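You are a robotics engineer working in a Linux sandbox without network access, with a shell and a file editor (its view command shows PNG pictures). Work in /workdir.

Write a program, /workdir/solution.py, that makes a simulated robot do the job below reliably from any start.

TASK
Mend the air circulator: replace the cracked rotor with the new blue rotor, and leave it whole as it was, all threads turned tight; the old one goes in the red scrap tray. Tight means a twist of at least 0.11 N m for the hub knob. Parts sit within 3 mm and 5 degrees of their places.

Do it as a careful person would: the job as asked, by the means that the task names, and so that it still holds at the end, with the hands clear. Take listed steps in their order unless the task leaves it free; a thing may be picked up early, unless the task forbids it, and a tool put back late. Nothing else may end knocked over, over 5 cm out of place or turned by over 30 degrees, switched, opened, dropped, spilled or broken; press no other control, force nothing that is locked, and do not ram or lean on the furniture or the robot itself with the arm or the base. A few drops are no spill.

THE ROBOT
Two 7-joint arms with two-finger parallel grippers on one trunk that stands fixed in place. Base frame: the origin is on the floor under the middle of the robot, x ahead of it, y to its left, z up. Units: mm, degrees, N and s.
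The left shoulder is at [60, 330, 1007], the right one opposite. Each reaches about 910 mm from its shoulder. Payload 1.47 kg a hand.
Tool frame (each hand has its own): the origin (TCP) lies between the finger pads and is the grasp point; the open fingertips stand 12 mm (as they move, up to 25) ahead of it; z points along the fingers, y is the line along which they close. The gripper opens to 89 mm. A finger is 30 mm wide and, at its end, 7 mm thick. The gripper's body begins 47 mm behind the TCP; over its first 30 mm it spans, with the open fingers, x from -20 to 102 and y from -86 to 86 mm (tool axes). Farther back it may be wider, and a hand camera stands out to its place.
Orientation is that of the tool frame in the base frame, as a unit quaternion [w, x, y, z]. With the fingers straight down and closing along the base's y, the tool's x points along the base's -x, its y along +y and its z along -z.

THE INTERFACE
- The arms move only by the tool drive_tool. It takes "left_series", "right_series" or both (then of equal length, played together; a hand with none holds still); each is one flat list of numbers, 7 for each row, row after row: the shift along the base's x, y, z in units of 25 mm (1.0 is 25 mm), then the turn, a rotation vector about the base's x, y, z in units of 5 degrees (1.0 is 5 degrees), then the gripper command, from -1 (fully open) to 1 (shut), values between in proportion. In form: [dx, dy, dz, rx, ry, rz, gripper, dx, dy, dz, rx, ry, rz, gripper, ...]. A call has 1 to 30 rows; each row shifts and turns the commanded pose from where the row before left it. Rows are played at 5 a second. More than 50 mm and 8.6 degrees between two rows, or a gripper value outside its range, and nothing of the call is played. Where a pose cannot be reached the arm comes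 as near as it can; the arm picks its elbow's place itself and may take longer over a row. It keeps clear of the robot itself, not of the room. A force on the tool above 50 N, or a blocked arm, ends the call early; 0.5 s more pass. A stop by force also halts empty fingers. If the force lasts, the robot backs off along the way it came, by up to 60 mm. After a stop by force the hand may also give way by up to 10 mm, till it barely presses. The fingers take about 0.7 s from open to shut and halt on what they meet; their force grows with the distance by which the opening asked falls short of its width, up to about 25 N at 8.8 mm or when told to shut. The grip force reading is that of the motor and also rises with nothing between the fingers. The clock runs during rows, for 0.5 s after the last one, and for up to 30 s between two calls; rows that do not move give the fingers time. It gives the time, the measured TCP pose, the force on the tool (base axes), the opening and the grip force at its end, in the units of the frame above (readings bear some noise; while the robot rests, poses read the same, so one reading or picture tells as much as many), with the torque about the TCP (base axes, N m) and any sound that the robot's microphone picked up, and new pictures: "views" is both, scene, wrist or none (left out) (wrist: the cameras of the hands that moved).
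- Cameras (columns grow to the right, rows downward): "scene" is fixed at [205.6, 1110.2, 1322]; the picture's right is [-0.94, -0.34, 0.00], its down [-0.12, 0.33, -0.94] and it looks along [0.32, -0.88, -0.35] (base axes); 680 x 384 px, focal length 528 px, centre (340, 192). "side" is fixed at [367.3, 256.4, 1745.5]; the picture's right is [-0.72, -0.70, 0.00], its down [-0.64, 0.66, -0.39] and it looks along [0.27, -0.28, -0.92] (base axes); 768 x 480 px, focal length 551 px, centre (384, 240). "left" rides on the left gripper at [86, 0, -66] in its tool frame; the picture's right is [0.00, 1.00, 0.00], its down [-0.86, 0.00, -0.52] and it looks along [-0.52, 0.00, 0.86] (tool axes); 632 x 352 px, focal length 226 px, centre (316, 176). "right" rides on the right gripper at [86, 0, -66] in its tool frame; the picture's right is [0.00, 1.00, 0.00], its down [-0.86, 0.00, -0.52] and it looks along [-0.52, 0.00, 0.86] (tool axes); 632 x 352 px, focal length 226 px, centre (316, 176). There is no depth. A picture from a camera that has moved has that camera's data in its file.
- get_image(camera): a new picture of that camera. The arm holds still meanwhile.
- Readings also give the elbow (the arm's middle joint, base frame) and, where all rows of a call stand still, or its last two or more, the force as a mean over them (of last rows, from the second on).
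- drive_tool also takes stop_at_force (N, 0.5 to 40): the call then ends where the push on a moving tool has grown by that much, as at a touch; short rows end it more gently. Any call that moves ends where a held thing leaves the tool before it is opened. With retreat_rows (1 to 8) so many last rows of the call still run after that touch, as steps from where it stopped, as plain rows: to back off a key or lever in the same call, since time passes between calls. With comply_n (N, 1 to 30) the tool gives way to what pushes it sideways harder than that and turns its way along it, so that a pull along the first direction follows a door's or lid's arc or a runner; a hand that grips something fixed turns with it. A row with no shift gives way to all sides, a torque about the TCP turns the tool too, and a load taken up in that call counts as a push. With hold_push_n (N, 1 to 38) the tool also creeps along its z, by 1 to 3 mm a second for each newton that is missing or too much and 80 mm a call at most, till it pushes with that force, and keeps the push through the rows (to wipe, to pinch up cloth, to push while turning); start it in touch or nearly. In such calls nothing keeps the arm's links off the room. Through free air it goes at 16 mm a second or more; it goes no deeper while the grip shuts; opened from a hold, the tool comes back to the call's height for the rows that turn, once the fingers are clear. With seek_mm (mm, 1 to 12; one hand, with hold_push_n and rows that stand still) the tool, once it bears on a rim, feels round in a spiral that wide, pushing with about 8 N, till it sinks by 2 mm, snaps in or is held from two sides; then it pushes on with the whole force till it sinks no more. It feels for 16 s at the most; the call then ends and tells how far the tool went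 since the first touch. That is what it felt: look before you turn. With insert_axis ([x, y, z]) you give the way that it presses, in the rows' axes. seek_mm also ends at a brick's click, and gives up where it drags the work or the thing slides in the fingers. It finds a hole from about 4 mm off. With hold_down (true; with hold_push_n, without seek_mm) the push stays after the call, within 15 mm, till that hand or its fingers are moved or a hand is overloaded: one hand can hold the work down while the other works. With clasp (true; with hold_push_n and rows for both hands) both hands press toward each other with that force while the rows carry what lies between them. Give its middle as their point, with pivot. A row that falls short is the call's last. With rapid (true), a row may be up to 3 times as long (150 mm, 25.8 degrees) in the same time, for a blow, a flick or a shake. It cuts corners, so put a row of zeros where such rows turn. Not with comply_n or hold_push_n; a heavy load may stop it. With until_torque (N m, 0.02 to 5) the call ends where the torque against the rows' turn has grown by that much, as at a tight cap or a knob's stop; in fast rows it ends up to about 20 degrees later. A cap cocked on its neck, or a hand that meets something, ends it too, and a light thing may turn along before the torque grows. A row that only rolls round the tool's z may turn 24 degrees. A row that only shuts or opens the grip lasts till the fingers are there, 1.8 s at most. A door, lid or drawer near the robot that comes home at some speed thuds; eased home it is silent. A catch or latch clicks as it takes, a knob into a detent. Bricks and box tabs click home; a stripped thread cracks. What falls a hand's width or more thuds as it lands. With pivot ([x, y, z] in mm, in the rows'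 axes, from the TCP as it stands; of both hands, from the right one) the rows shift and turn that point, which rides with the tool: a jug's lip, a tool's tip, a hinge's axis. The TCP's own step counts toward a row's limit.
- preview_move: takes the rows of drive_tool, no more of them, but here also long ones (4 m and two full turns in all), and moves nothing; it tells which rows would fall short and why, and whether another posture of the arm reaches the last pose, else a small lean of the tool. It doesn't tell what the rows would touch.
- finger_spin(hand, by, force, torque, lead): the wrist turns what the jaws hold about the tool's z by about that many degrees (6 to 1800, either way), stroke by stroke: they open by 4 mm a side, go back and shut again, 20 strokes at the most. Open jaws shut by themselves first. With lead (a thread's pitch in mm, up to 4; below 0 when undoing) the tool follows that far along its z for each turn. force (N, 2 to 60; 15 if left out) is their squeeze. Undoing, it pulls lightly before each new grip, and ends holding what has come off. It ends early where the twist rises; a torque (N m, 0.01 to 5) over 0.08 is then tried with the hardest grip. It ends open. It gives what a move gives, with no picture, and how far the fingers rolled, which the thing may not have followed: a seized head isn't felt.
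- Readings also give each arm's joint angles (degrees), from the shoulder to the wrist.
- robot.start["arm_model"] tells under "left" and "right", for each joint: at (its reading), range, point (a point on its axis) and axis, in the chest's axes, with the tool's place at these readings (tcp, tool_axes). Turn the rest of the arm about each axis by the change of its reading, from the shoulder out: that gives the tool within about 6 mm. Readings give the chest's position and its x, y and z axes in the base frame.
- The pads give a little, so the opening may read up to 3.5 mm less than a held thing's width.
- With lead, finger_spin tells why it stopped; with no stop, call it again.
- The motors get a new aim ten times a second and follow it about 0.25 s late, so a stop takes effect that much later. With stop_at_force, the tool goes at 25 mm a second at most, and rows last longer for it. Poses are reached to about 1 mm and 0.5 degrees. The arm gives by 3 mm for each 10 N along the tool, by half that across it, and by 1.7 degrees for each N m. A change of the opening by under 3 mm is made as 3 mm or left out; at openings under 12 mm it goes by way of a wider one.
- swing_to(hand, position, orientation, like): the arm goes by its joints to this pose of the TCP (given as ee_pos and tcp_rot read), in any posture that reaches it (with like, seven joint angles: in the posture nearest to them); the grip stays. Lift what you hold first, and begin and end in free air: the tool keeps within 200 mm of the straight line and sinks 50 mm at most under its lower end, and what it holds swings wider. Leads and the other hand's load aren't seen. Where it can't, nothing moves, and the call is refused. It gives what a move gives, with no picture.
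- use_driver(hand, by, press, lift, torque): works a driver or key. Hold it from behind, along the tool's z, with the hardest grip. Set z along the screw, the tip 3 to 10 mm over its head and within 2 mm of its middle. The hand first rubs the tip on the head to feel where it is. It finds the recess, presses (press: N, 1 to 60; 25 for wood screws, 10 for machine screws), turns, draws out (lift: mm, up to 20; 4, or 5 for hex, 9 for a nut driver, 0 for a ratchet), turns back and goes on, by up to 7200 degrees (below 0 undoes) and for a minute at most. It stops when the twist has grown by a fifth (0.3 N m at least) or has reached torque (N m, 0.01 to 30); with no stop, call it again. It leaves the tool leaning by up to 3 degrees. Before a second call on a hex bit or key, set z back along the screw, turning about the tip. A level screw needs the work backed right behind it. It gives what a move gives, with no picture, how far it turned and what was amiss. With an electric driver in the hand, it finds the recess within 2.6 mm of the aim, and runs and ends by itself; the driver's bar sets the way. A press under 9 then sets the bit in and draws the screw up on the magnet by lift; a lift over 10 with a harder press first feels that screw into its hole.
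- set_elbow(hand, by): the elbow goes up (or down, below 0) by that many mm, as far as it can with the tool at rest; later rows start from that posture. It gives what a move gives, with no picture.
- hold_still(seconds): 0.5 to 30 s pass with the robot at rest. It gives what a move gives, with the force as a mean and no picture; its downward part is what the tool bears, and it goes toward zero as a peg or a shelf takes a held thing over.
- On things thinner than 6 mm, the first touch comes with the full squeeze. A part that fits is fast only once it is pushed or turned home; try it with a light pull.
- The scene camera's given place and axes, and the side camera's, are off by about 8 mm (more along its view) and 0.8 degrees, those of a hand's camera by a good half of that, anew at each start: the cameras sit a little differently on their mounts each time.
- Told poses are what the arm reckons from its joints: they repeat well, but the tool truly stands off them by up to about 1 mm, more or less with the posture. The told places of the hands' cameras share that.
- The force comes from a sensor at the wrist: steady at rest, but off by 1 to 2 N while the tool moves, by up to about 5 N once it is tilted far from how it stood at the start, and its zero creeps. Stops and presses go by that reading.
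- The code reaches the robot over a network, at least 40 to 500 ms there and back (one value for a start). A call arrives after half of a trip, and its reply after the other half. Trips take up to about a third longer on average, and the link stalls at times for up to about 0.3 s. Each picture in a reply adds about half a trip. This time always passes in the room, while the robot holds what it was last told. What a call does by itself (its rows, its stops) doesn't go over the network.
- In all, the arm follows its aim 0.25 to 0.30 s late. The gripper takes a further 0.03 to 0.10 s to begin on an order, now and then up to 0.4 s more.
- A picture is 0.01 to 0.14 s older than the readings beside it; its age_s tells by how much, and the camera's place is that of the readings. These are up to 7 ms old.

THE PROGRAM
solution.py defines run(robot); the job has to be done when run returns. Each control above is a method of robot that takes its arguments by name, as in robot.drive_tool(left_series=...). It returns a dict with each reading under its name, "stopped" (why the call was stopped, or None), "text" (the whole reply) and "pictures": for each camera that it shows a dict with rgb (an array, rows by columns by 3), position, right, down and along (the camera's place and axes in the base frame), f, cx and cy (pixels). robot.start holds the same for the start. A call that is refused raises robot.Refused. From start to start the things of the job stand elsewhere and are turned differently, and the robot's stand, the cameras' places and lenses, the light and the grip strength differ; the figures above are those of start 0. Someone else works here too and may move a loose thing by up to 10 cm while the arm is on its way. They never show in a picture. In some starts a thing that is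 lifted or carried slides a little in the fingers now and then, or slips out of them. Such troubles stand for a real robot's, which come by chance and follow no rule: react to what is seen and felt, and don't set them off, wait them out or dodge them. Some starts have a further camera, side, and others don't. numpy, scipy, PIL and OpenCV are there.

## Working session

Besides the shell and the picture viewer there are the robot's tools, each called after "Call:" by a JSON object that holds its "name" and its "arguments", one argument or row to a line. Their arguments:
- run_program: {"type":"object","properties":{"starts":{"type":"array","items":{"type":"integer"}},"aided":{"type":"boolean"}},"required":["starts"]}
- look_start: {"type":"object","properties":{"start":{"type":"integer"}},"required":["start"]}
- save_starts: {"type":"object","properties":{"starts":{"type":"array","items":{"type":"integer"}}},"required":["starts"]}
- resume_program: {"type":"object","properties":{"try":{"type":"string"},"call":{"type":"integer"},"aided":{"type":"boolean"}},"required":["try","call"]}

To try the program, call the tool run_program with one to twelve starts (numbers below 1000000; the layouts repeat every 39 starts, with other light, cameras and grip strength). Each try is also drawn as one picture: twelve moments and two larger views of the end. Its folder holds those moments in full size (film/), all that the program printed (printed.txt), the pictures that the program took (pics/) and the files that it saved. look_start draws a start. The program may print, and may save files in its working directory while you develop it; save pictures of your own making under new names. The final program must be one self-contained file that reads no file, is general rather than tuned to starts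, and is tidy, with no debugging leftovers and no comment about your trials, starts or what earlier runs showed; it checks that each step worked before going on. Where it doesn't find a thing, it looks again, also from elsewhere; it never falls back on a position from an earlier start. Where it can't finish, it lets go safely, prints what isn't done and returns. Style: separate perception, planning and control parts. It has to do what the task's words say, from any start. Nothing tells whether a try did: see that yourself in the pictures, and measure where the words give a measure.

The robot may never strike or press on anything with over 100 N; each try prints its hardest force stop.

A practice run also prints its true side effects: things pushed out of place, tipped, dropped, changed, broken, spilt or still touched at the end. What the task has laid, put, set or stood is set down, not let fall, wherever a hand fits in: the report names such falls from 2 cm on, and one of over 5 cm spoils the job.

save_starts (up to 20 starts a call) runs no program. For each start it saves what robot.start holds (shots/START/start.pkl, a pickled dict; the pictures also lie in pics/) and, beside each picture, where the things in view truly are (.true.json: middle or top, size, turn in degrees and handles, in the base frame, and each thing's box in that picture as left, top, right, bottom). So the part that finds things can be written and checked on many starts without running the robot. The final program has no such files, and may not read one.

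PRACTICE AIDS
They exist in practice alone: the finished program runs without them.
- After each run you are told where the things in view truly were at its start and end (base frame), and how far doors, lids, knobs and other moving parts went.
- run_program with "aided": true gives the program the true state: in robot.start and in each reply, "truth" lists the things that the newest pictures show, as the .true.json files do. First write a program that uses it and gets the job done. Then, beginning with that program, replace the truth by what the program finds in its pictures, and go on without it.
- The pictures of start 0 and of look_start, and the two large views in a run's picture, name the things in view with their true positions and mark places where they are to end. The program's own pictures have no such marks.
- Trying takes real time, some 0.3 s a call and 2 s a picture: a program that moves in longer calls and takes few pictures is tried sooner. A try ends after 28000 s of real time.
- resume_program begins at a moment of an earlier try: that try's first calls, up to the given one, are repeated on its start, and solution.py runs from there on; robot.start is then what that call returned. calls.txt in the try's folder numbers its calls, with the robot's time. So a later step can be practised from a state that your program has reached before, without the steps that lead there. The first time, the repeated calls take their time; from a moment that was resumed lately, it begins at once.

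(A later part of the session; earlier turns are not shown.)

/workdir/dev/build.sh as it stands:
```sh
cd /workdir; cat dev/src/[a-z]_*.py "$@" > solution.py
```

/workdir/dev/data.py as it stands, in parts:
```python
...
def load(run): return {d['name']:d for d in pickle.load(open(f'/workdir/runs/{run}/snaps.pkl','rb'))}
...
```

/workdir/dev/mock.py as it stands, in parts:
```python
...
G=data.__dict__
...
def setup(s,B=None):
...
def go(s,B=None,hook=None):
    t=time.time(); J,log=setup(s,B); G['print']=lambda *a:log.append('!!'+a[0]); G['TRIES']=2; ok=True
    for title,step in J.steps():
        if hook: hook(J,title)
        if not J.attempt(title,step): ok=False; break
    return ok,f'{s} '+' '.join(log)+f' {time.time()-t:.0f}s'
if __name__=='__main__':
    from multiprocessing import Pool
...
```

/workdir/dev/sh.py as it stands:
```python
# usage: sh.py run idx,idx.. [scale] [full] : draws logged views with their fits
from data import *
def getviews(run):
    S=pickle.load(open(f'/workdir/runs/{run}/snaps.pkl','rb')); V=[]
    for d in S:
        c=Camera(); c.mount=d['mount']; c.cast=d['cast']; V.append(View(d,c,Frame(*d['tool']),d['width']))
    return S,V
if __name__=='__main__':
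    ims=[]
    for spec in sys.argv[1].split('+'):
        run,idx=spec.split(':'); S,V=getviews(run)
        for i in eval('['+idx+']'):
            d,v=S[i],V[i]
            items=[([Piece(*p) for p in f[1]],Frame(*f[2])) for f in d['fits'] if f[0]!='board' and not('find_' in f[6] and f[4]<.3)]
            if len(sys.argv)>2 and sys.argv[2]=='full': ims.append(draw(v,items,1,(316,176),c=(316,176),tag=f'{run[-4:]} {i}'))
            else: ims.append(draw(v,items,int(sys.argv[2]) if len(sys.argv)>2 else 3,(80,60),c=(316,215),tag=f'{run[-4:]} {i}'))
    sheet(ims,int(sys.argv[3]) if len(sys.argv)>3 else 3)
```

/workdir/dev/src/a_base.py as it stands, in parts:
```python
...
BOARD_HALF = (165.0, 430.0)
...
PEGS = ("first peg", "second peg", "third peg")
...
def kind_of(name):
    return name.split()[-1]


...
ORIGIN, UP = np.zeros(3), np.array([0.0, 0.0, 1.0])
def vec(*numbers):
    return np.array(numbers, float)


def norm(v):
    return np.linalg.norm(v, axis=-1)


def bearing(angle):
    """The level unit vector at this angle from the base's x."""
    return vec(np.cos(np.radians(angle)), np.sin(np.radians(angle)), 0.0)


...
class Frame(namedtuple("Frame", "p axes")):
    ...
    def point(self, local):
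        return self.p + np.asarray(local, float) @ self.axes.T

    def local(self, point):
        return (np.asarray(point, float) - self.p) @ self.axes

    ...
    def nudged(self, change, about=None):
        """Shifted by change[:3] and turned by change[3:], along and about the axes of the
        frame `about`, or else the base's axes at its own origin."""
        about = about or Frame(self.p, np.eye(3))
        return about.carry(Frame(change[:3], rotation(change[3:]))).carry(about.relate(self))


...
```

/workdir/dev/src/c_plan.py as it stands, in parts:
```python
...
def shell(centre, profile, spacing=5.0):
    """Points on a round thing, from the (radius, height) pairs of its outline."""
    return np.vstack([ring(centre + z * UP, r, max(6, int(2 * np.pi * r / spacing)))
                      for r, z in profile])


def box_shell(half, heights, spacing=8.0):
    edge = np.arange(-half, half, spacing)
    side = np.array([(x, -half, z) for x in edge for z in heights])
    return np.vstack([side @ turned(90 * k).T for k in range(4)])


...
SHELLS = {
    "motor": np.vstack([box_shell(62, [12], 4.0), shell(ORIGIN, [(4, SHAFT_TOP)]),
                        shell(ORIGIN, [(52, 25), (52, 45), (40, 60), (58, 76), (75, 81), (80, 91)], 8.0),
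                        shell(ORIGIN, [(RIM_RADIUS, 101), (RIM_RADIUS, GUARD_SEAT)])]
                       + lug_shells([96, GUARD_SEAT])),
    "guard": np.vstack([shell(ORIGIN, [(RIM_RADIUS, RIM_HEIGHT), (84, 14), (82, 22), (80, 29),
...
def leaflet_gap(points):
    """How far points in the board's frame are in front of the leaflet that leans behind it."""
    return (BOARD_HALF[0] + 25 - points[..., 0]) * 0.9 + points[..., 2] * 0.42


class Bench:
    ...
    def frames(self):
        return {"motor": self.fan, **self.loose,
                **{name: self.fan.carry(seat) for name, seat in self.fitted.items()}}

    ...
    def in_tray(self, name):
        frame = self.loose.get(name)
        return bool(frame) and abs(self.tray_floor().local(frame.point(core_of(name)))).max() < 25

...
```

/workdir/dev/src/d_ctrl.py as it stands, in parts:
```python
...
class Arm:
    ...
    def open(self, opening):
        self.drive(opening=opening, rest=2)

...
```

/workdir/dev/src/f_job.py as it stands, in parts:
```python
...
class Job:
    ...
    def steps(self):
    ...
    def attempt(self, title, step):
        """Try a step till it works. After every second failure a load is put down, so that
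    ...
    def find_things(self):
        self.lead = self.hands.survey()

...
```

Call:
{"name": "run_program", "arguments": {
  "starts": [1014,1015,1016,1017,1018,1019,1020,1021,1022,1023,1024,1025]
}}

```text
start 1014: the program ran to its end; ended at 908 s after 307 calls; force stops 0; side effects: none; picture: runs/042_start1014/film.png
truly, at the start (base frame, mm): circulator motor middle [685.0, -179.0, 807.0], turned -93.0 degrees; new blue rotor middle [508.0, 117.0, 757.0], turned 53.0 degrees; wire guard middle [685.0, -179.0, 878.0], turned -93.0 degrees; hub knob middle [671.0, -178.0, 873.0], turned -93.0 degrees; guard peg middle [774.0, -184.0, 858.0], turned -93.0 degrees; guard peg middle [624.0, -85.0, 858.0], turned -93.0 degrees; guard peg middle [613.0, -265.0, 858.0], turned -93.0 degrees; cracked rotor middle [671.0, -178.0, 847.0], turned -93.0 degrees; scrap top [715.0, 263.0, 746.0], turned -91.0 degrees
truly, at the end (base frame, mm): circulator motor middle [685.0, -180.0, 807.0], turned -94.0 degrees; new blue rotor middle [672.0, -179.0, 847.0], turned 86.0 degrees; wire guard middle [685.0, -180.0, 878.0], turned -94.0 degrees; hub knob middle [671.0, -179.0, 873.0], turned -109.0 degrees; guard peg middle [775.0, -187.0, 858.0], turned -94.0 degrees; guard peg middle [626.0, -85.0, 858.0], turned 73.0 degrees; guard peg middle [613.0, -265.0, 858.0], turned -95.0 degrees; cracked rotor middle [716.0, 262.0, 761.0], turned 26.0 degrees; scrap top [715.0, 263.0, 746.0], turned -91.0 degrees
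fit the new rotor: the right hand lost what it held
The circulator is mended.

start 1015: the program ran to its end; ended at 894 s after 277 calls; force stops 0; side effects: none; picture: runs/042_start1015/film.png
truly, at the start (base frame, mm): circulator motor middle [629.0, -258.0, 807.0], turned -53.0 degrees; new blue rotor middle [563.0, 79.0, 757.0], turned -91.0 degrees; wire guard middle [629.0, -258.0, 878.0], turned -53.0 degrees; hub knob middle [618.0, -266.0, 873.0], turned -53.0 degrees; guard peg middle [701.0, -203.0, 858.0], turned -53.0 degrees; guard peg middle [522.0, -226.0, 858.0], turned -53.0 degrees; guard peg middle [631.0, -369.0, 858.0], turned -53.0 degrees; cracked rotor middle [618.0, -266.0, 847.0], turned -53.0 degrees; scrap top [717.0, 241.0, 746.0], turned -91.0 degrees; blue job board middle [643.0, -94.0, 743.0], turned -91.0 degrees
truly, at the end (base frame, mm): circulator motor middle [629.0, -258.0, 807.0], turned -53.0 degrees; new blue rotor middle [619.0, -266.0, 847.0], turned -142.0 degrees; wire guard middle [629.0, -257.0, 878.0], turned -53.0 degrees; hub knob middle [618.0, -266.0, 873.0], turned -45.0 degrees; guard peg middle [702.0, -204.0, 858.0], turned -59.0 degrees; guard peg middle [523.0, -225.0, 859.0], turned -54.0 degrees; guard peg middle [631.0, -370.0, 858.0], turned -52.0 degrees; cracked rotor middle [718.0, 240.0, 761.0], turned 7.0 degrees; scrap top [717.0, 241.0, 746.0], turned -91.0 degrees
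The circulator is mended.

start 1016: the program ran to its end; ended at 889 s after 276 calls; force stops 0; side effects: none; picture: runs/042_start1016/film.png
truly, at the start (base frame, mm): circulator motor middle [661.0, -137.0, 807.0], turned -47.0 degrees; new blue rotor middle [618.0, 112.0, 757.0], turned -90.0 degrees; wire guard middle [661.0, -137.0, 878.0], turned -47.0 degrees; hub knob middle [651.0, -147.0, 873.0], turned -47.0 degrees; guard peg middle [727.0, -76.0, 858.0], turned -47.0 degrees; guard peg middle [552.0, -116.0, 858.0], turned -47.0 degrees; guard peg middle [674.0, -248.0, 858.0], turned -47.0 degrees; cracked rotor middle [651.0, -147.0, 847.0], turned -47.0 degrees; scrap top [770.0, 275.0, 746.0], turned -90.0 degrees
truly, at the end (base frame, mm): circulator motor middle [661.0, -137.0, 807.0], turned -47.0 degrees; new blue rotor middle [651.0, -146.0, 847.0], turned -137.0 degrees; wire guard middle [662.0, -137.0, 878.0], turned -47.0 degrees; hub knob middle [651.0, -146.0, 873.0], turned -50.0 degrees; guard peg middle [727.0, -76.0, 858.0], turned -47.0 degrees; guard peg middle [552.0, -116.0, 858.0], turned -46.0 degrees; guard peg middle [674.0, -248.0, 858.0], turned -47.0 degrees; cracked rotor middle [769.0, 274.0, 761.0], turned 44.0 degrees; scrap top [770.0, 275.0, 746.0], turned -90.0 degrees
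fit the new rotor: the new rotor does not go down the shaft
The circulator is mended.

start 1017: the program ran to its end; ended at 992 s after 285 calls; force stops 0; side effects: none; picture: runs/042_start1017/film.png
truly, at the start (base frame, mm): circulator motor middle [657.0, -180.0, 807.0], turned -75.0 degrees; new blue rotor middle [618.0, 62.0, 757.0], turned -90.0 degrees; wire guard middle [657.0, -180.0, 878.0], turned -75.0 degrees; hub knob middle [644.0, -184.0, 873.0], turned -75.0 degrees; guard peg middle [744.0, -158.0, 858.0], turned -75.0 degrees; guard peg middle [571.0, -110.0, 858.0], turned -75.0 degrees; guard peg middle [616.0, -284.0, 858.0], turned -75.0 degrees; cracked rotor middle [644.0, -184.0, 847.0], turned -75.0 degrees; scrap top [770.0, 225.0, 746.0], turned -90.0 degrees
truly, at the end (base frame, mm): circulator motor middle [657.0, -180.0, 807.0], turned -75.0 degrees; new blue rotor middle [644.0, -184.0, 847.0], turned -75.0 degrees; wire guard middle [657.0, -180.0, 878.0], turned -75.0 degrees; hub knob middle [644.0, -184.0, 873.0], turned 105.0 degrees; guard peg middle [745.0, -158.0, 858.0], turned -75.0 degrees; guard peg middle [571.0, -110.0, 858.0], turned -79.0 degrees; guard peg middle [617.0, -284.0, 858.0], turned -75.0 degrees; cracked rotor middle [769.0, 225.0, 761.0], turned -75.0 degrees; scrap top [770.0, 225.0, 746.0], turned -90.0 degrees
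truly, parts that move: brown carton back bottom flap turns from 90 (shut) to 0 (open) degrees: 0 at the start, 0 to 0 on the way, 0 at the end; brown carton front bottom flap turns from 90 (shut) to 0 (open) degrees: 0 at the start, 0 to 0 on the way, 0 at the end
The circulator is mended.

start 1018: the program ran to its end; ended at 833 s after 254 calls; force stops 0; side effects: none; picture: runs/042_start1018/film.png
truly, at the start (base frame, mm): circulator motor middle [599.0, -153.0, 807.0], turned -38.0 degrees; new blue rotor middle [557.0, 93.0, 757.0], turned -90.0 degrees; wire guard middle [599.0, -153.0, 878.0], turned -38.0 degrees; hub knob middle [591.0, -164.0, 873.0], turned -38.0 degrees; guard peg middle [654.0, -82.0, 858.0], turned -38.0 degrees; guard peg middle [488.0, -150.0, 858.0], turned -38.0 degrees; guard peg middle [630.0, -261.0, 858.0], turned -38.0 degrees; cracked rotor middle [591.0, -164.0, 847.0], turned -38.0 degrees; scrap top [710.0, 255.0, 746.0], turned -90.0 degrees; red scrap tray middle [710.0, 255.0, 758.0], turned -90.0 degrees; blue job board middle [638.0, -80.0, 743.0], turned -90.0 degrees
truly, at the end (base frame, mm): circulator motor middle [599.0, -154.0, 807.0], turned -38.0 degrees; new blue rotor middle [591.0, -164.0, 847.0], turned -127.0 degrees; wire guard middle [599.0, -154.0, 878.0], turned -38.0 degrees; hub knob middle [590.0, -165.0, 873.0], turned 150.0 degrees; guard peg middle [654.0, -82.0, 858.0], turned -36.0 degrees; guard peg middle [487.0, -151.0, 858.0], turned -37.0 degrees; guard peg middle [630.0, -261.0, 858.0], turned -35.0 degrees; cracked rotor middle [710.0, 254.0, 761.0], turned -52.0 degrees; scrap top [710.0, 255.0, 746.0], turned -90.0 degrees
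The circulator is mended.

start 1019: the program ran to its end; ended at 1005 s after 295 calls; force stops 0; side effects: none; picture: runs/042_start1019/film.png
truly, at the start (base frame, mm): circulator motor middle [663.0, -185.0, 807.0], turned -112.0 degrees; new blue rotor middle [565.0, 100.0, 757.0], turned 78.0 degrees; wire guard middle [663.0, -185.0, 878.0], turned -112.0 degrees; hub knob middle [650.0, -180.0, 873.0], turned -112.0 degrees; guard peg middle [746.0, -219.0, 858.0], turned -112.0 degrees; guard peg middle [636.0, -77.0, 858.0], turned -112.0 degrees; guard peg middle [568.0, -244.0, 858.0], turned -112.0 degrees; cracked rotor middle [650.0, -180.0, 847.0], turned -112.0 degrees; scrap top [753.0, 221.0, 746.0], turned -90.0 degrees
truly, at the end (base frame, mm): circulator motor middle [664.0, -185.0, 807.0], turned -113.0 degrees; new blue rotor middle [651.0, -180.0, 847.0], turned 67.0 degrees; wire guard middle [664.0, -185.0, 878.0], turned -112.0 degrees; hub knob middle [651.0, -180.0, 873.0], turned -118.0 degrees; guard peg middle [747.0, -220.0, 858.0], turned -114.0 degrees; guard peg middle [637.0, -77.0, 858.0], turned -111.0 degrees; guard peg middle [568.0, -243.0, 858.0], turned -114.0 degrees; cracked rotor middle [753.0, 220.0, 761.0], turned -54.0 degrees; scrap top [753.0, 221.0, 746.0], turned -90.0 degrees
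The circulator is mended.

start 1020: the program ran to its end; ended at 903 s after 268 calls; force stops 0; side effects: none; picture: runs/042_start1020/film.png
truly, at the start (base frame, mm): circulator motor middle [494.0, -146.0, 807.0], turned -43.0 degrees; new blue rotor middle [414.0, 114.0, 757.0], turned -90.0 degrees; wire guard middle [494.0, -146.0, 878.0], turned -43.0 degrees; hub knob middle [484.0, -156.0, 873.0], turned -43.0 degrees; guard peg middle [555.0, -80.0, 858.0], turned -43.0 degrees; guard peg middle [383.0, -133.0, 858.0], turned -43.0 degrees; guard peg middle [515.0, -255.0, 858.0], turned -43.0 degrees; cracked rotor middle [484.0, -156.0, 847.0], turned -43.0 degrees; scrap top [565.0, 278.0, 746.0], turned -90.0 degrees; blue job board middle [497.0, -58.0, 743.0], turned -90.0 degrees
truly, at the end (base frame, mm): circulator motor middle [495.0, -146.0, 807.0], turned -43.0 degrees; new blue rotor middle [486.0, -156.0, 847.0], turned -132.0 degrees; wire guard middle [495.0, -146.0, 878.0], turned -43.0 degrees; hub knob middle [485.0, -156.0, 873.0], turned -37.0 degrees; guard peg middle [556.0, -80.0, 858.0], turned -46.0 degrees; guard peg middle [384.0, -133.0, 858.0], turned -42.0 degrees; guard peg middle [516.0, -255.0, 858.0], turned -43.0 degrees; cracked rotor middle [566.0, 279.0, 761.0], turned 2.0 degrees; scrap top [565.0, 278.0, 746.0], turned -90.0 degrees
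The circulator is mended.

start 1021: the program ran to its end; ended at 1012 s after 300 calls; force stops 0; side effects: none; picture: runs/042_start1021/film.png
truly, at the start (base frame, mm): circulator motor middle [370.0, -202.0, 807.0], turned -133.0 degrees; new blue rotor middle [266.0, 163.0, 757.0], turned 1.0 degrees; wire guard middle [370.0, -202.0, 878.0], turned -133.0 degrees; hub knob middle [360.0, -192.0, 873.0], turned -133.0 degrees; guard peg middle [436.0, -263.0, 858.0], turned -133.0 degrees; guard peg middle [383.0, -91.0, 858.0], turned -133.0 degrees; guard peg middle [260.0, -223.0, 858.0], turned -133.0 degrees; cracked rotor middle [360.0, -192.0, 847.0], turned -133.0 degrees; scrap top [454.0, 298.0, 746.0], turned -90.0 degrees; circulator leaflet middle [672.0, -130.0, 863.0], turned -87.0 degrees; blue job board middle [381.0, -36.0, 743.0], turned -90.0 degrees; red scrap tray middle [454.0, 298.0, 758.0], turned -90.0 degrees
truly, at the end (base frame, mm): circulator motor middle [370.0, -203.0, 807.0], turned -134.0 degrees; new blue rotor middle [360.0, -193.0, 847.0], turned -44.0 degrees; wire guard middle [370.0, -204.0, 878.0], turned -134.0 degrees; hub knob middle [360.0, -193.0, 873.0], turned 46.0 degrees; guard peg middle [435.0, -265.0, 859.0], turned -133.0 degrees; guard peg middle [384.0, -92.0, 859.0], turned -134.0 degrees; guard peg middle [260.0, -223.0, 858.0], turned -124.0 degrees; cracked rotor middle [454.0, 298.0, 761.0], turned -74.0 degrees; scrap top [454.0, 298.0, 746.0], turned -90.0 degrees; red scrap tray middle [454.0, 298.0, 758.0], turned -90.0 degrees
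The circulator is mended.

start 1022: the program ran to its end; ended at 846 s after 262 calls; force stops 0; side effects: none; picture: runs/042_start1022/film.png
truly, at the start (base frame, mm): circulator motor middle [705.0, -54.0, 807.0], turned -111.0 degrees; new blue rotor middle [618.0, 162.0, 757.0], turned -90.0 degrees; wire guard middle [705.0, -54.0, 878.0], turned -111.0 degrees; hub knob middle [692.0, -49.0, 873.0], turned -111.0 degrees; guard peg middle [790.0, -87.0, 858.0], turned -111.0 degrees; guard peg middle [676.0, 54.0, 858.0], turned -111.0 degrees; guard peg middle [612.0, -115.0, 858.0], turned -111.0 degrees; cracked rotor middle [692.0, -49.0, 847.0], turned -111.0 degrees; scrap top [770.0, 325.0, 746.0], turned -90.0 degrees
truly, at the end (base frame, mm): circulator motor middle [706.0, -54.0, 807.0], turned -111.0 degrees; new blue rotor middle [693.0, -49.0, 847.0], turned -111.0 degrees; wire guard middle [706.0, -54.0, 878.0], turned -111.0 degrees; hub knob middle [693.0, -49.0, 873.0], turned 120.0 degrees; guard peg middle [790.0, -87.0, 858.0], turned -118.0 degrees; guard peg middle [677.0, 54.0, 858.0], turned 67.0 degrees; guard peg middle [612.0, -114.0, 858.0], turned -111.0 degrees; cracked rotor middle [770.0, 324.0, 761.0], turned -81.0 degrees; scrap top [770.0, 325.0, 746.0], turned -90.0 degrees
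fit the new rotor: the new rotor does not go down the shaft
The circulator is mended.

start 1023: the program ran to its end; ended at 881 s after 259 calls; force stops 0; side effects: none; picture: runs/042_start1023/film.png
truly, at the start (base frame, mm): circulator motor middle [581.0, -177.0, 807.0], turned -107.0 degrees; new blue rotor middle [509.0, 76.0, 757.0], turned -88.0 degrees; wire guard middle [581.0, -177.0, 878.0], turned -107.0 degrees; hub knob middle [568.0, -173.0, 873.0], turned -107.0 degrees; guard peg middle [667.0, -204.0, 858.0], turned -107.0 degrees; guard peg middle [545.0, -71.0, 858.0], turned -107.0 degrees; guard peg middle [492.0, -244.0, 858.0], turned -107.0 degrees; cracked rotor middle [568.0, -173.0, 847.0], turned -107.0 degrees; scrap top [709.0, 240.0, 746.0], turned -91.0 degrees; red scrap tray middle [709.0, 240.0, 758.0], turned -91.0 degrees; blue job board middle [634.0, -94.0, 743.0], turned -91.0 degrees
truly, at the end (base frame, mm): circulator motor middle [581.0, -177.0, 807.0], turned -107.0 degrees; new blue rotor middle [568.0, -172.0, 847.0], turned -107.0 degrees; wire guard middle [581.0, -177.0, 878.0], turned -107.0 degrees; hub knob middle [567.0, -173.0, 873.0], turned -109.0 degrees; guard peg middle [667.0, -203.0, 858.0], turned -111.0 degrees; guard peg middle [544.0, -71.0, 858.0], turned -85.0 degrees; guard peg middle [491.0, -244.0, 858.0], turned -84.0 degrees; cracked rotor middle [710.0, 239.0, 761.0], turned -122.0 degrees; scrap top [709.0, 240.0, 746.0], turned -91.0 degrees
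The circulator is mended.

start 1024: the program ran to its end; ended at 993 s after 294 calls; force stops 0; side effects: none; picture: runs/042_start1024/film.png
truly, at the start (base frame, mm): circulator motor middle [657.0, -258.0, 807.0], turned -84.0 degrees; new blue rotor middle [500.0, 168.0, 757.0], turned 28.0 degrees; wire guard middle [657.0, -258.0, 878.0], turned -84.0 degrees; hub knob middle [643.0, -260.0, 873.0], turned -84.0 degrees; guard peg middle [747.0, -249.0, 858.0], turned -84.0 degrees; guard peg middle [582.0, -176.0, 858.0], turned -84.0 degrees; guard peg middle [601.0, -355.0, 858.0], turned -84.0 degrees; cracked rotor middle [643.0, -260.0, 847.0], turned -84.0 degrees; scrap top [708.0, 255.0, 746.0], turned -89.0 degrees
truly, at the end (base frame, mm): circulator motor middle [658.0, -259.0, 807.0], turned -85.0 degrees; new blue rotor middle [644.0, -260.0, 847.0], turned 6.0 degrees; wire guard middle [658.0, -259.0, 878.0], turned -85.0 degrees; hub knob middle [644.0, -260.0, 873.0], turned 105.0 degrees; guard peg middle [748.0, -251.0, 858.0], turned -86.0 degrees; guard peg middle [584.0, -176.0, 858.0], turned -85.0 degrees; guard peg middle [601.0, -355.0, 859.0], turned -98.0 degrees; cracked rotor middle [709.0, 254.0, 761.0], turned -6.0 degrees; scrap top [708.0, 255.0, 746.0], turned -89.0 degrees
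put the old rotor in the scrap tray: the old rotor is not where it was
The circulator is mended.

start 1025: the program ran to its end; ended at 860 s after 271 calls; force stops 0; side effects: none; picture: runs/042_start1025/film.png
truly, at the start (base frame, mm): circulator motor middle [587.0, -117.0, 807.0], turned -99.0 degrees; new blue rotor middle [512.0, 177.0, 757.0], turned -3.0 degrees; wire guard middle [587.0, -117.0, 878.0], turned -99.0 degrees; hub knob middle [573.0, -115.0, 873.0], turned -99.0 degrees; guard peg middle [676.0, -131.0, 858.0], turned -99.0 degrees; guard peg middle [536.0, -17.0, 858.0], turned -99.0 degrees; guard peg middle [508.0, -195.0, 858.0], turned -99.0 degrees; cracked rotor middle [573.0, -115.0, 847.0], turned -99.0 degrees; scrap top [715.0, 249.0, 746.0], turned -91.0 degrees
truly, at the end (base frame, mm): circulator motor middle [586.0, -117.0, 807.0], turned -99.0 degrees; new blue rotor middle [572.0, -115.0, 847.0], turned -9.0 degrees; wire guard middle [586.0, -117.0, 878.0], turned -99.0 degrees; hub knob middle [572.0, -115.0, 873.0], turned 106.0 degrees; guard peg middle [675.0, -131.0, 858.0], turned -100.0 degrees; guard peg middle [535.0, -18.0, 858.0], turned -100.0 degrees; guard peg middle [507.0, -195.0, 858.0], turned -100.0 degrees; cracked rotor middle [717.0, 248.0, 761.0], turned -54.0 degrees; scrap top [715.0, 249.0, 746.0], turned -91.0 degrees
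screw the knob tight: the knob is not where it was
The circulator is mended.
```

```bash
cd /workdir/runs; head -5 042_start1016/calls.txt | cut -c1-220; for s in 1016 1022; do echo == $s; grep -n "seek" 042_start$s/calls.txt | cut -c1-200; done; ls 042_start1016/pics | head -100 | tr '\n' ' '
```

```text
1 4.0 s swing_to
2 4.1 s get_image
3 7.5 s swing_to
4 7.6 s get_image
5 9.4 s swing_to
== 1016
== 1022
000_left.json 000_left.png 000_right.json 000_right.png 000_scene.json 000_scene.png 000_side.json 000_side.png 002_right.json 002_right.png 005_left.json 005_left.png 007_right.json 007_right.png 011_right.json 011_right.png 014_right.json 014_right.png 016_right.json 016_right.png 019_right.json 019_right.png 021_right.json 021_right.png 031_right.json 031_right.png 040_right.json 040_right.png 052_right.json 052_right.png 061_right.json 061_right.png 072_right.json 072_right.png 080_right.json 080_right.png 094_right.json 094_right.png 103_right.json 103_right.png 108_right.json 108_right.png 113_right.json 113_right.png 127_right.json 127_right.png 132_right.json 132_right.png 137_right.json 137_right.png 144_right.json 144_right.png 150_right.json 150_right.png 154_right.json 154_right.png 161_right.json 161_right.png 169_right.json 169_right.png 175_right.json 175_right.png 180_right.json 180_right.png 187_right.json 187_right.png 202_right.json 202_right.png 205_right.json 205_right.png 212_right.json 212_right.png 218_right.json 218_right.png 223_right.json 223_right.png 230_right.json 230_right.png 245_right.json 245_right.png 252_right.json 252_right.png 266_right.json 266_right.png 273_right.json 273_right.png 286_left.json 286_left.png 289_left.json 289_left.png 291_left.json 291_left.png 294_left.json 294_left.png 296_left.json 296_left.png 299_left.json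 299_left.png 306_left.json 306_left.png 
```

```bash
cd /workdir; cp -r dev/src dev/src_ok042; sed -n 155,190p runs/042_start1016/calls.txt | tr '\n' ';'; sh dev/build.sh dev/dbg.py
```

```text
155 497.5 s drive_tool;156 499.8 s drive_tool;157 499.9 s get_image;158 501.4 s drive_tool;159 502.7 s drive_tool;160 504.5 s drive_tool;161 508.4 s drive_tool;162 510.1 s drive_tool;163 573.0 s finger_spin;164 635.9 s finger_spin;165 671.1 s finger_spin;166 672.2 s drive_tool;167 673.7 s drive_tool;168 675.6 s drive_tool;169 675.8 s get_image;170 679.5 s drive_tool;171 681.4 s drive_tool;172 681.6 s get_image;173 683.0 s drive_tool;174 684.7 s drive_tool;175 686.5 s drive_tool;176 688.0 s drive_tool;177 690.5 s drive_tool;178 693.4 s drive_tool;179 693.6 s get_image;180 695.1 s drive_tool;181 696.4 s drive_tool;182 698.7 s drive_tool;183 700.0 s drive_tool;184 701.2 s drive_tool;185 701.4 s get_image;186 705.6 s drive_tool;187 708.7 s drive_tool;188 710.8 s drive_tool;189 710.9 s get_image;190 712.3 s drive_tool;
```

Call:
{"name": "run_program", "arguments": {
  "starts": [1016,1022],
  "aided": true
}}

```text
start 1016: the program ran to its end; ended at 515 s after 148 calls; force stops 0; side effects: none; picture: runs/043_start1016/film.png
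truly, at the start (base frame, mm): circulator motor middle [661.0, -137.0, 807.0], turned -47.0 degrees; new blue rotor middle [618.0, 112.0, 757.0], turned -90.0 degrees; wire guard middle [661.0, -137.0, 878.0], turned -47.0 degrees; hub knob middle [651.0, -147.0, 873.0], turned -47.0 degrees; guard peg middle [727.0, -76.0, 858.0], turned -47.0 degrees; guard peg middle [552.0, -116.0, 858.0], turned -47.0 degrees; guard peg middle [674.0, -248.0, 858.0], turned -47.0 degrees; cracked rotor middle [651.0, -147.0, 847.0], turned -47.0 degrees; scrap top [770.0, 275.0, 746.0], turned -90.0 degrees
truly, at the end (base frame, mm): circulator motor middle [661.0, -137.0, 807.0], turned -47.0 degrees; new blue rotor middle [651.0, -147.0, 847.0], turned -136.0 degrees; wire guard middle [712.0, -386.0, 770.0], turned -47.0 degrees; hub knob middle [676.0, -27.0, 753.0], turned -14.0 degrees; guard peg middle [565.0, -260.0, 760.0], turned 15.0 degrees; guard peg middle [566.0, -309.0, 760.0], turned -36.0 degrees; guard peg middle [565.0, -209.0, 760.0], turned -69.0 degrees; cracked rotor middle [749.0, 19.0, 757.0], turned -31.0 degrees; scrap top [770.0, 275.0, 746.0], turned -90.0 degrees
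screw the knob tight: the knob is not where it was
screw the knob tight: there is no room for the knob
screw the knob tight: there is no room for the knob
screw the knob tight: there is no room for the knob
screw the knob tight: there is no room for the knob
screw the knob tight: there is no room for the knob
screw the knob tight: there is no room for the knob
screw the knob tight: there is no room for the knob
Not done: screw the knob tight; fit the guard; press the pegs home; put the old rotor in the scrap tray

start 1022: the program ran to its end; ended at 816 s after 250 calls; force stops 0; side effects: none; picture: runs/043_start1022/film.png
truly, at the start (base frame, mm): circulator motor middle [705.0, -54.0, 807.0], turned -111.0 degrees; new blue rotor middle [618.0, 162.0, 757.0], turned -90.0 degrees; wire guard middle [705.0, -54.0, 878.0], turned -111.0 degrees; hub knob middle [692.0, -49.0, 873.0], turned -111.0 degrees; guard peg middle [790.0, -87.0, 858.0], turned -111.0 degrees; guard peg middle [676.0, 54.0, 858.0], turned -111.0 degrees; guard peg middle [612.0, -115.0, 858.0], turned -111.0 degrees; cracked rotor middle [692.0, -49.0, 847.0], turned -111.0 degrees; scrap top [770.0, 325.0, 746.0], turned -90.0 degrees
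truly, at the end (base frame, mm): circulator motor middle [706.0, -54.0, 807.0], turned -112.0 degrees; new blue rotor middle [694.0, -49.0, 847.0], turned -112.0 degrees; wire guard middle [707.0, -55.0, 878.0], turned -112.0 degrees; hub knob middle [693.0, -49.0, 873.0], turned -165.0 degrees; guard peg middle [790.0, -87.0, 858.0], turned -115.0 degrees; guard peg middle [678.0, 54.0, 858.0], turned -114.0 degrees; guard peg middle [612.0, -114.0, 858.0], turned -113.0 degrees; cracked rotor middle [770.0, 324.0, 761.0], turned -82.0 degrees; scrap top [770.0, 325.0, 746.0], turned -90.0 degrees
The circulator is mended.
```

```bash
cd /workdir/dev; export OMP_NUM_THREADS=1 OPENBLAS_NUM_THREADS=1; awk '/===== unscrew/,0' ../runs/043_start1016/log.txt | grep -v "travel\|spin" | cut -c1-200 | grep -v "^.......[lr] drive" | tail -42; python sh.py "043_start1016:-4,-3,-2,-1" full 2
```

```text
 398.7 LOOK 18 see_held<set_down<set_aside
 398.7    fit knob fit_held<see_held 0.38/15 moved [0.5, 1.2, -0.8] 0.0 err [0.9, 2.0, 0.5] tilt 0.3/2
 405.0 LOOK 19 set_down<set_aside<unscrew_knob
 405.0    fit knob fit_near<see 0.72/43 moved [0.1, 1.7, 0.2] 0.9 err [-0.3, 1.0, 0.5] tilt 0.0/0
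 405.0 ===== take off the old rotor
 418.7 LOOK 20 grasp<pick_up<take
 418.7    fit motor see<grasp 0.65/190 moved [-0.3, 0.0, -0.2] 0.7 err [-0.8, 1.8, 0.0] yaw 0.0 tilt 0.0/0
 418.7    fit old rotor fit_near<see 0.58/273 moved [0.4, 0.1, -0.7] 0.1 err [-0.6, 1.3, -0.5] yaw 0.2 tilt 0.0/0
 430.2 LOOK 21 see_held<set_down<set_aside
 430.2    fit old rotor fit_held<see_held 0.80/335 moved [0.2, 1.0, -0.4] 2.0 err [-0.6, 1.7, 0.0] yaw -0.6 tilt 0.3/0
 430.2    fit old rotor fit_held<see_held 0.79/332 moved [0.0, 0.0, -0.0] 0.0 err [-0.6, 1.7, 0.0] yaw -0.6 tilt 0.3/0
 436.9 LOOK 22 set_down<set_aside<take_off_rotor
 436.9    fit old rotor fit_near<see 0.72/317 moved [0.5, 0.2, -0.6] 0.5 err [-0.9, 1.2, -0.4] yaw -0.3 tilt 0.0/0
 436.9 ===== fit the new rotor
 446.5 LOOK 23 grasp<pick_up<take
 446.5    fit new rotor fit_near<see 0.70/323 moved [0.2, -0.2, -0.5] 0.5 err [-0.6, 0.9, -0.2] yaw -0.1 tilt 0.0/0
 457.7 LOOK 24 see_held<line_up<put_on_shaft
 457.7    fit new rotor fit_held<see_held 0.59/256 moved [-0.6, 0.6, -1.1] 0.3 err [-0.9, 0.6, -0.7] yaw 0.2 tilt 0.4/0
 457.7    fit new rotor fit_held<see_held 0.58/255 moved [-0.0, 0.0, -0.1] 0.0 err [-1.0, 0.6, -0.8] yaw 0.2 tilt 0.5/0
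 457.7    fit motor see<line_up 0.78/119 moved [0.2, -0.2, 0.7] 0.8 err [-0.7, 1.7, 0.9] yaw 0.8 tilt 0.0/0
 469.1 LOOK 25 put_on_shaft<fit_rotor<st
 469.1    fit motor see<put_on_shaft 0.62/198 moved [0.2, 0.1, 0.0] 0.6 err [-0.4, 0.6, 0.3] yaw 0.2 tilt 0.0/0
 469.1    fit new rotor fit_near<see 0.66/291 moved [0.3, 0.1, -0.5] 0.5 err [-0.3, 1.1, -0.3] yaw -0.3 tilt 0.0/0
 469.1 ===== screw the knob tight
 476.4 LOOK 26 grasp<pick_up<take
 476.4    fit knob fit_near<see 0.00/0 moved [0.0, 0.0, 0.0] 0.0 err [-89.3, 33.0, 0.2] tilt 0.0/0
 476.4    fit knob fit_near<see 0.00/0 moved [0.0, 0.0, 0.0] 0.0 err [-81.3, 33.0, 0.2] tilt 0.0/0
 476.4    fit knob fit_near<see 0.00/0 moved [0.0, 0.0, 0.0] 0.0 err [-85.3, 40.0, 0.2] tilt 0.0/0
 476.4    fit knob fit_near<see 0.00/0 moved [0.0, 0.0, 0.0] 0.0 err [-93.3, 40.0, 0.2] tilt 0.0/0
 476.4    fit knob fit_near<see 0.00/0 moved [0.0, 0.0, 0.0] 0.0 err [-97.3, 33.0, 0.2] tilt 0.0/0
 476.4    fit knob fit_near<see 0.00/0 moved [0.0, 0.0, 0.0] 0.0 err [-93.3, 26.1, 0.2] tilt 0.0/0
 476.4    fit knob fit_near<see 0.00/0 moved [0.0, 0.0, 0.0] 0.0 err [-85.3, 26.1, 0.2] tilt 0.0/0
 476.4 !!!!! the knob is not where it was
 481.1 LOOK 27 lookouts<scan_board<search
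 481.1    fit knob fit_any<find_loose 0.81/25 moved [-0.6, 2.2, 0.0] 2.0 err [-1.1, 1.1, 0.3] tilt 0.0/0
 481.1 !!!!! there is no room for the knob
 481.1 !!!!! there is no room for the knob
 481.1 !!!!! there is no room for the knob
 481.1 !!!!! there is no room for the knob
 481.1 !!!!! there is no room for the knob
 481.1 !!!!! there is no room for the knob
 481.1 !!!!! there is no room for the knob
```

View /workdir/dev/m1.png

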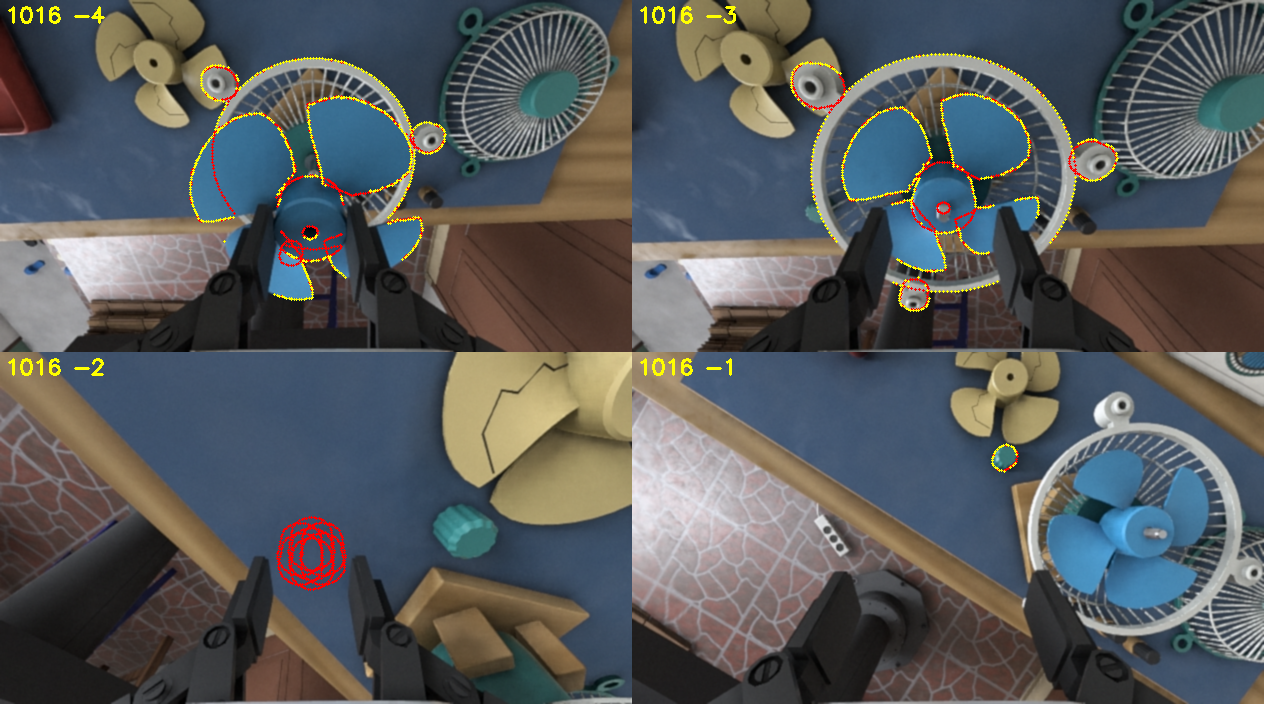

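```bash
cd /workdir/dev; grep -l "hook" *.py; cat mock.py | head -40; for f in $(grep -l "hook" *.py | grep -v mock.py); do echo "== $f"; cat $f; done
```

```text
mock.py
# kinematic stand-in for the robot, to try the planner on every layout
from data import *
import data,builtins
from tp2 import bench
G=data.__dict__
class V:
    def __init__(s,tool): s.tool=tool
    def cover(s,p): pass
G['fit']=lambda view,pieces,guess,*a,**k: Fit(guess,1,100)
ST={}
class FR:
    class Refused(Exception): pass
    start=None
def setup(s,B=None):
    log=[]; 
    def init(self,robot,side):
        self.side=side; self.camera=Camera(); self.camera.calibrated=True; self.load=self.held=self.way=None; self.opening=self._w=OPEN; self.aim=PARKING[side].frame; self.pose=unwound(side,PARKING[side]); self.heard=''; self.reply={'text':''}
    Arm.__init__=init; Arm.frame=property(lambda s:s.aim); Arm.width=property(lambda s:s._w); Arm.look=lambda s:V(s.frame)
    def drive(self,poses=(),opening=None,rest=0,pace=35.,**o):
        if opening is not None:
            self.opening=opening; self._w=opening if opening else PARTS[kind_of(ST['name'])].width
        f=sys._getframe(1); c=f.f_code.co_name
        if c=='lower' and f.f_back.f_code.co_name!='lift': poses=[poses[-1].raised(8)]
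        if c=='insert': poses=[poses[-1].raised(4)]
        if o.get('hold_push_n',0)>10: self.heard='snap'
        for p in poses:
            p=unwound(self.side,p)
            room=J.bench.room()
            for sh in np.linspace(0,1,6)[1:] if norm(p.p-self.pose.p)>60 else [1]:
                q=self.pose.toward(p,sh); e=strain(self.side,q)
                if e==np.inf: log.append(f'!reach[{self.side[0]} {f.f_back.f_code.co_name} {q.p.round()} {q.heading:.0f} {q.pitch:.0f} {np.round(posture(self.side,q))}]'); break
                if c=='move' and f.f_back.f_code.co_name=='travel' and room.gap(q,self._w)<-1: log.append(f'!gap[{f.f_back.f_back.f_code.co_name} {room.gap(q,self._w):.0f}]'); break
            self.pose=p; self.aim=p.frame
        return c in("lower","insert","tug")
    Arm.drive=drive; Arm.adopt=lambda s:None
    def spin(s,by,**o): s.pose=s.pose.raised(-8*np.sign(by)); s.aim=s.pose.frame; return "come off rose to the torque",2160*np.sign(by)
    Arm.spin=spin
    def grasp(self,arm,name,way):
        ST['name']=name
        if way.grip: log.append(f'{name.split()[0][:3]}:{arm.side[0]}{way.grip.pitch:.0f}/{way.cost:.1f}')
```

```bash
cd /workdir/dev; export OMP_NUM_THREADS=1 OPENBLAS_NUM_THREADS=1; cat > mc.py <<'E'
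# moves a part by up to 10 cm just before it is fetched, and sees whether the planner copes
from mock import *
import copy
WHO={'fit the new rotor':['new rotor'],'screw the knob tight':['knob'],'fit the guard':['guard'],'put the old rotor in the scrap tray':['old rotor','tray'],'take off the old rotor':['tray'],'press the pegs home':list(PEGS)}
def states(s):
    out=[]
    def hook(J,title):
        for n in WHO.get(title,[]):
            b=J.bench
            if n not in b.loose or title.startswith('put') and b.in_tray('old rotor') or n in PEGS and b.loose[n].tilt<45: continue
            out.append((s,title,n,copy.deepcopy(b),dict(J.kept),{k:a.pose for k,a in J.hands.arms.items()}))
    go(s,hook=hook); return out
def body(n,f):
    k=kind_of(n); P=SHELLS[k]
    if k=='tray': P=np.vstack([box_shell(h,[4,16,32],4.) for h in (90,70,50,30,10)])
    if k=='motor': P=np.vstack([P]+[box_shell(h,[0,6,12],4.) for h in (62,45,25)])
    if k=='rotor': P=np.vstack([P,shell(ORIGIN,[(r,z) for r in (72,60,45,30,15) for z in (4,11,18)],3.)])
    if k=='guard': P=np.vstack([P,shell(ORIGIN,[(r,z) for r in (90,75,60,45,30,15) for z in (0,8)],3.)])
    return f.point(P)
def moved(st,seed):
    s,title,n,b,kept,poses=st; b=copy.deepcopy(b); r=np.random.default_rng(seed*100+s); f=b.loose[n]
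    T=cKDTree(np.vstack([body(k,g) for k,g in b.frames().items() if k!=n]))
    for _ in range(200):
        g=f.nudged(np.append(r.uniform(50,100)*bearing(r.uniform(0,360)),r.uniform(-20,20)*UP))
        m={'tray':60,'guard':60,'rotor':25}.get(kind_of(n),15)
        if (abs(b.board.local(g.p))[:2]<np.subtract(BOARD_HALF,m)).all() and T.query(body(n,g))[0].min()>4 and leaflet_gap(b.board.local(body(n,g))).min()>0:
            b.loose[n]=g; return b
def trial(a):
    st,seed=a; s,title,n,_,kept,poses=st; b=moved(st,seed)
    if b is None: return None
    b0=copy.deepcopy(b); t=time.time()
    J,log=setup(s,b); G['print']=lambda *a:log.append('!!'+a[0].split(': ')[1]); G['TRIES']=2
    J.find_things(); J.kept=dict(kept)
    for k,arm in J.hands.arms.items(): arm.pose=poses[k]; arm.aim=arm.pose.frame
    ok=J.attempt(title,dict(J.steps())[title])
    fr=b0.frames(); near=sorted((round(float(cKDTree(body(k,g)[:,:2]).query(body(n,fr[n])[:,:2])[0].min())),k) for k,g in fr.items() if k!=n)[:2]
    return ok,s,seed,title,n,f"{fr[n].p[:2].round()} b{b0.board.local(fr[n].p)[:2].round()} fan {norm((fr[n].p-b0.fan.p)[:2]):.0f} {near} "+' '.join(log)[:150]+f' {time.time()-t:.0f}s'
if __name__=='__main__':
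    from multiprocessing import Pool
    import os,collections
    with Pool(2) as P:
        if not os.path.exists('states.pkl'): pickle.dump(sum(P.map(states,range(39)),[]),open('states.pkl','wb'))
        S=pickle.load(open('states.pkl','rb')); kinds=sys.argv[2].split(',') if len(sys.argv)>2 else None
        jobs=[(st,k) for st in S for k in eval(sys.argv[1]) if not kinds or kind_of(st[2]) in kinds or st[2] in kinds]
        if len(sys.argv)>3: bad=pickle.load(open('bad.pkl','rb')); jobs=[j for j in jobs if (j[0][0],j[1],j[0][1],j[0][2]) in bad]
        C=collections.Counter(); bad=[]
        for r in P.imap(trial,jobs):
            if not r: continue
            k=kind_of(r[4]) if r[4] in PEGS else r[4]; C[k,'n']+=1
            if not r[0]: C[k,'bad']+=1; bad.append(r[1:5])
            if not r[0] or '!' in r[5]: builtins.print(r[0],r[1],r[2],r[4],r[5],flush=True)
        builtins.print(sorted(C.items()))
        if len(sys.argv)<4: pickle.dump(bad,open('bad.pkl','wb'))
E
rm -f states.pkl; python mc.py 'range(8)' > mc.out 2>&1; tail -1 mc.out
```

```text
Still running in the background as job /tmp/bash_jobs.1000/a6a7afe2f172 (pid 11112).
```

```bash
cd /workdir/dev; wc -l mc.out; cut -c1-170 mc.out | head -50; tail -1 mc.out | cut -c1-200
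```

```text
5 mc.out
False 0 5 guard [ 619. -345.] b[ -15. -275.] fan 175 [(0, 'motor'), (13, 'new rotor')] !!there is no room for the guard !!there is no room for the guard 91s
False 0 7 guard [ 617. -342.] b[ -18. -272.] fan 173 [(0, 'motor'), (11, 'new rotor')] !!there is no room for the guard !!there is no room for the guard 92s
False 1 0 guard [ 701. -399.] b[  65. -305.] fan 157 [(0, 'motor'), (0, 'new rotor')] !!there is no room for the guard !!there is no room for the guard 61s
False 1 3 guard [ 725. -393.] b[  89. -299.] fan 166 [(0, 'motor'), (4, 'new rotor')] !!there is no room for the guard !!there is no room for the guard 61s
False 2 5 knob [664. -31.] b[-36.  29.] fan 116 [(11, 'old rotor'), (13, 'motor')] !!there is no room for the knob !!there is no room for the knob 138s
False 2 5 knob [664. -31.] b[-36.  29.] fan 116 [(11, 'old rotor'), (13, 'motor')] !!there is no room for the knob !!there is no room for the knob 138s
```

```bash
kill -- -$(cat /tmp/bash_jobs.1000/a6a7afe2f172/pid); cd /workdir/dev; export OMP_NUM_THREADS=1 OPENBLAS_NUM_THREADS=1; cat > t32.py <<'E'
from data import *
import os
N={'wire guard':('guard',(14,0,28)),'hub knob':('knob',(0,0,11)),'new blue rotor':('rotor',(0,0,15)),'cracked rotor':('rotor',(0,0,15)),'circulator motor':('motor',(14,0,65))}
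for p in sorted(glob.glob('/workdir/runs/0[2-4]*/printed.txt')):
    d=os.path.dirname(p)
    if 'not where it was' not in open(p).read() or not os.path.exists(d+'/snaps.pkl'): continue
    try: S=pickle.load(open(d+'/snaps.pkl','rb'))
    except Exception: continue
    if not isinstance(S,list) or 'load' not in S[0]: continue
    last={}
    for s in S:
        T={t['name']:t for t in s['truth']}
        if 'scrap' in T: T['scrap']['centre']=T['scrap']['top']
        for n,t in T.items():
            if n in last and (n in N or n=='scrap'):
                a,b=vec(*last[n]['centre']),vec(*t['centre'])
                if 20<norm(a-b)<115 and abs(a[2]-b[2])<2 and b[2]<772 and 'see_held' not in s['name'] and 'set_down' not in s['name'] and 'track' not in s['name']:
                    A={**last,**T}; o={k:v for k,v in A.items() if k!=n and (k in N or k=='scrap') and (v['centre'][2]<780 or k=='circulator motor')}
                    def c(k,v): return vec(*v['centre'][:2])-(14*bearing(v['yaw']+90)[:2] if k in('wire guard','circulator motor') else 0)
                    print(d[-13:],n,a[:2],'->',b[:2],f'{norm(a-b):.0f} turn',round(t['yaw']-last[n]['yaw']),sorted((round(norm(c(k,v)-c(n,t))),k[-7:]) for k,v in o.items())[:2],'was',round(norm(c(n,last[n])-c('circulator motor',A['circulator motor']))))
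        last.update(T)
E
python t32.py; ls -la states.pkl
```

```text
s/028_start40 hub knob [ 669. -127.] -> [ 712. -211.] 94 turn 6 [(122, 'r motor'), (216, 'd rotor')] was 159
s/028_start49 hub knob [ 531. -397.] -> [ 599. -360.] 77 turn -9 [(110, 'r motor'), (147, 'e guard')] was 177
s/028_start50 hub knob [596.  41.] -> [649.  58.] 56 turn 5 [(189, 'r motor'), (202, 'd rotor')] was 157
s/031_start62 wire guard [ 496. -404.] -> [ 542. -362.] 62 turn -1 [(210, 'r motor'), (629, 'd rotor')] was 243
/041_start224 new blue rotor [600.  41.] -> [652.  18.] 57 turn 2 [(116, 'ub knob'), (225, 'd rotor')] was 257
/041_start231 new blue rotor [550.  66.] -> [561. 137.] 72 turn 1 [(200, 'ub knob'), (235, 'd rotor')] was 290
043_start1016 hub knob [587.   5.] -> [676. -27.] 95 turn -7 [(86, 'd rotor'), (122, 'r motor')] was 164
-rw-r--r-- 1 agent agent 500397 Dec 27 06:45 states.pkl
```

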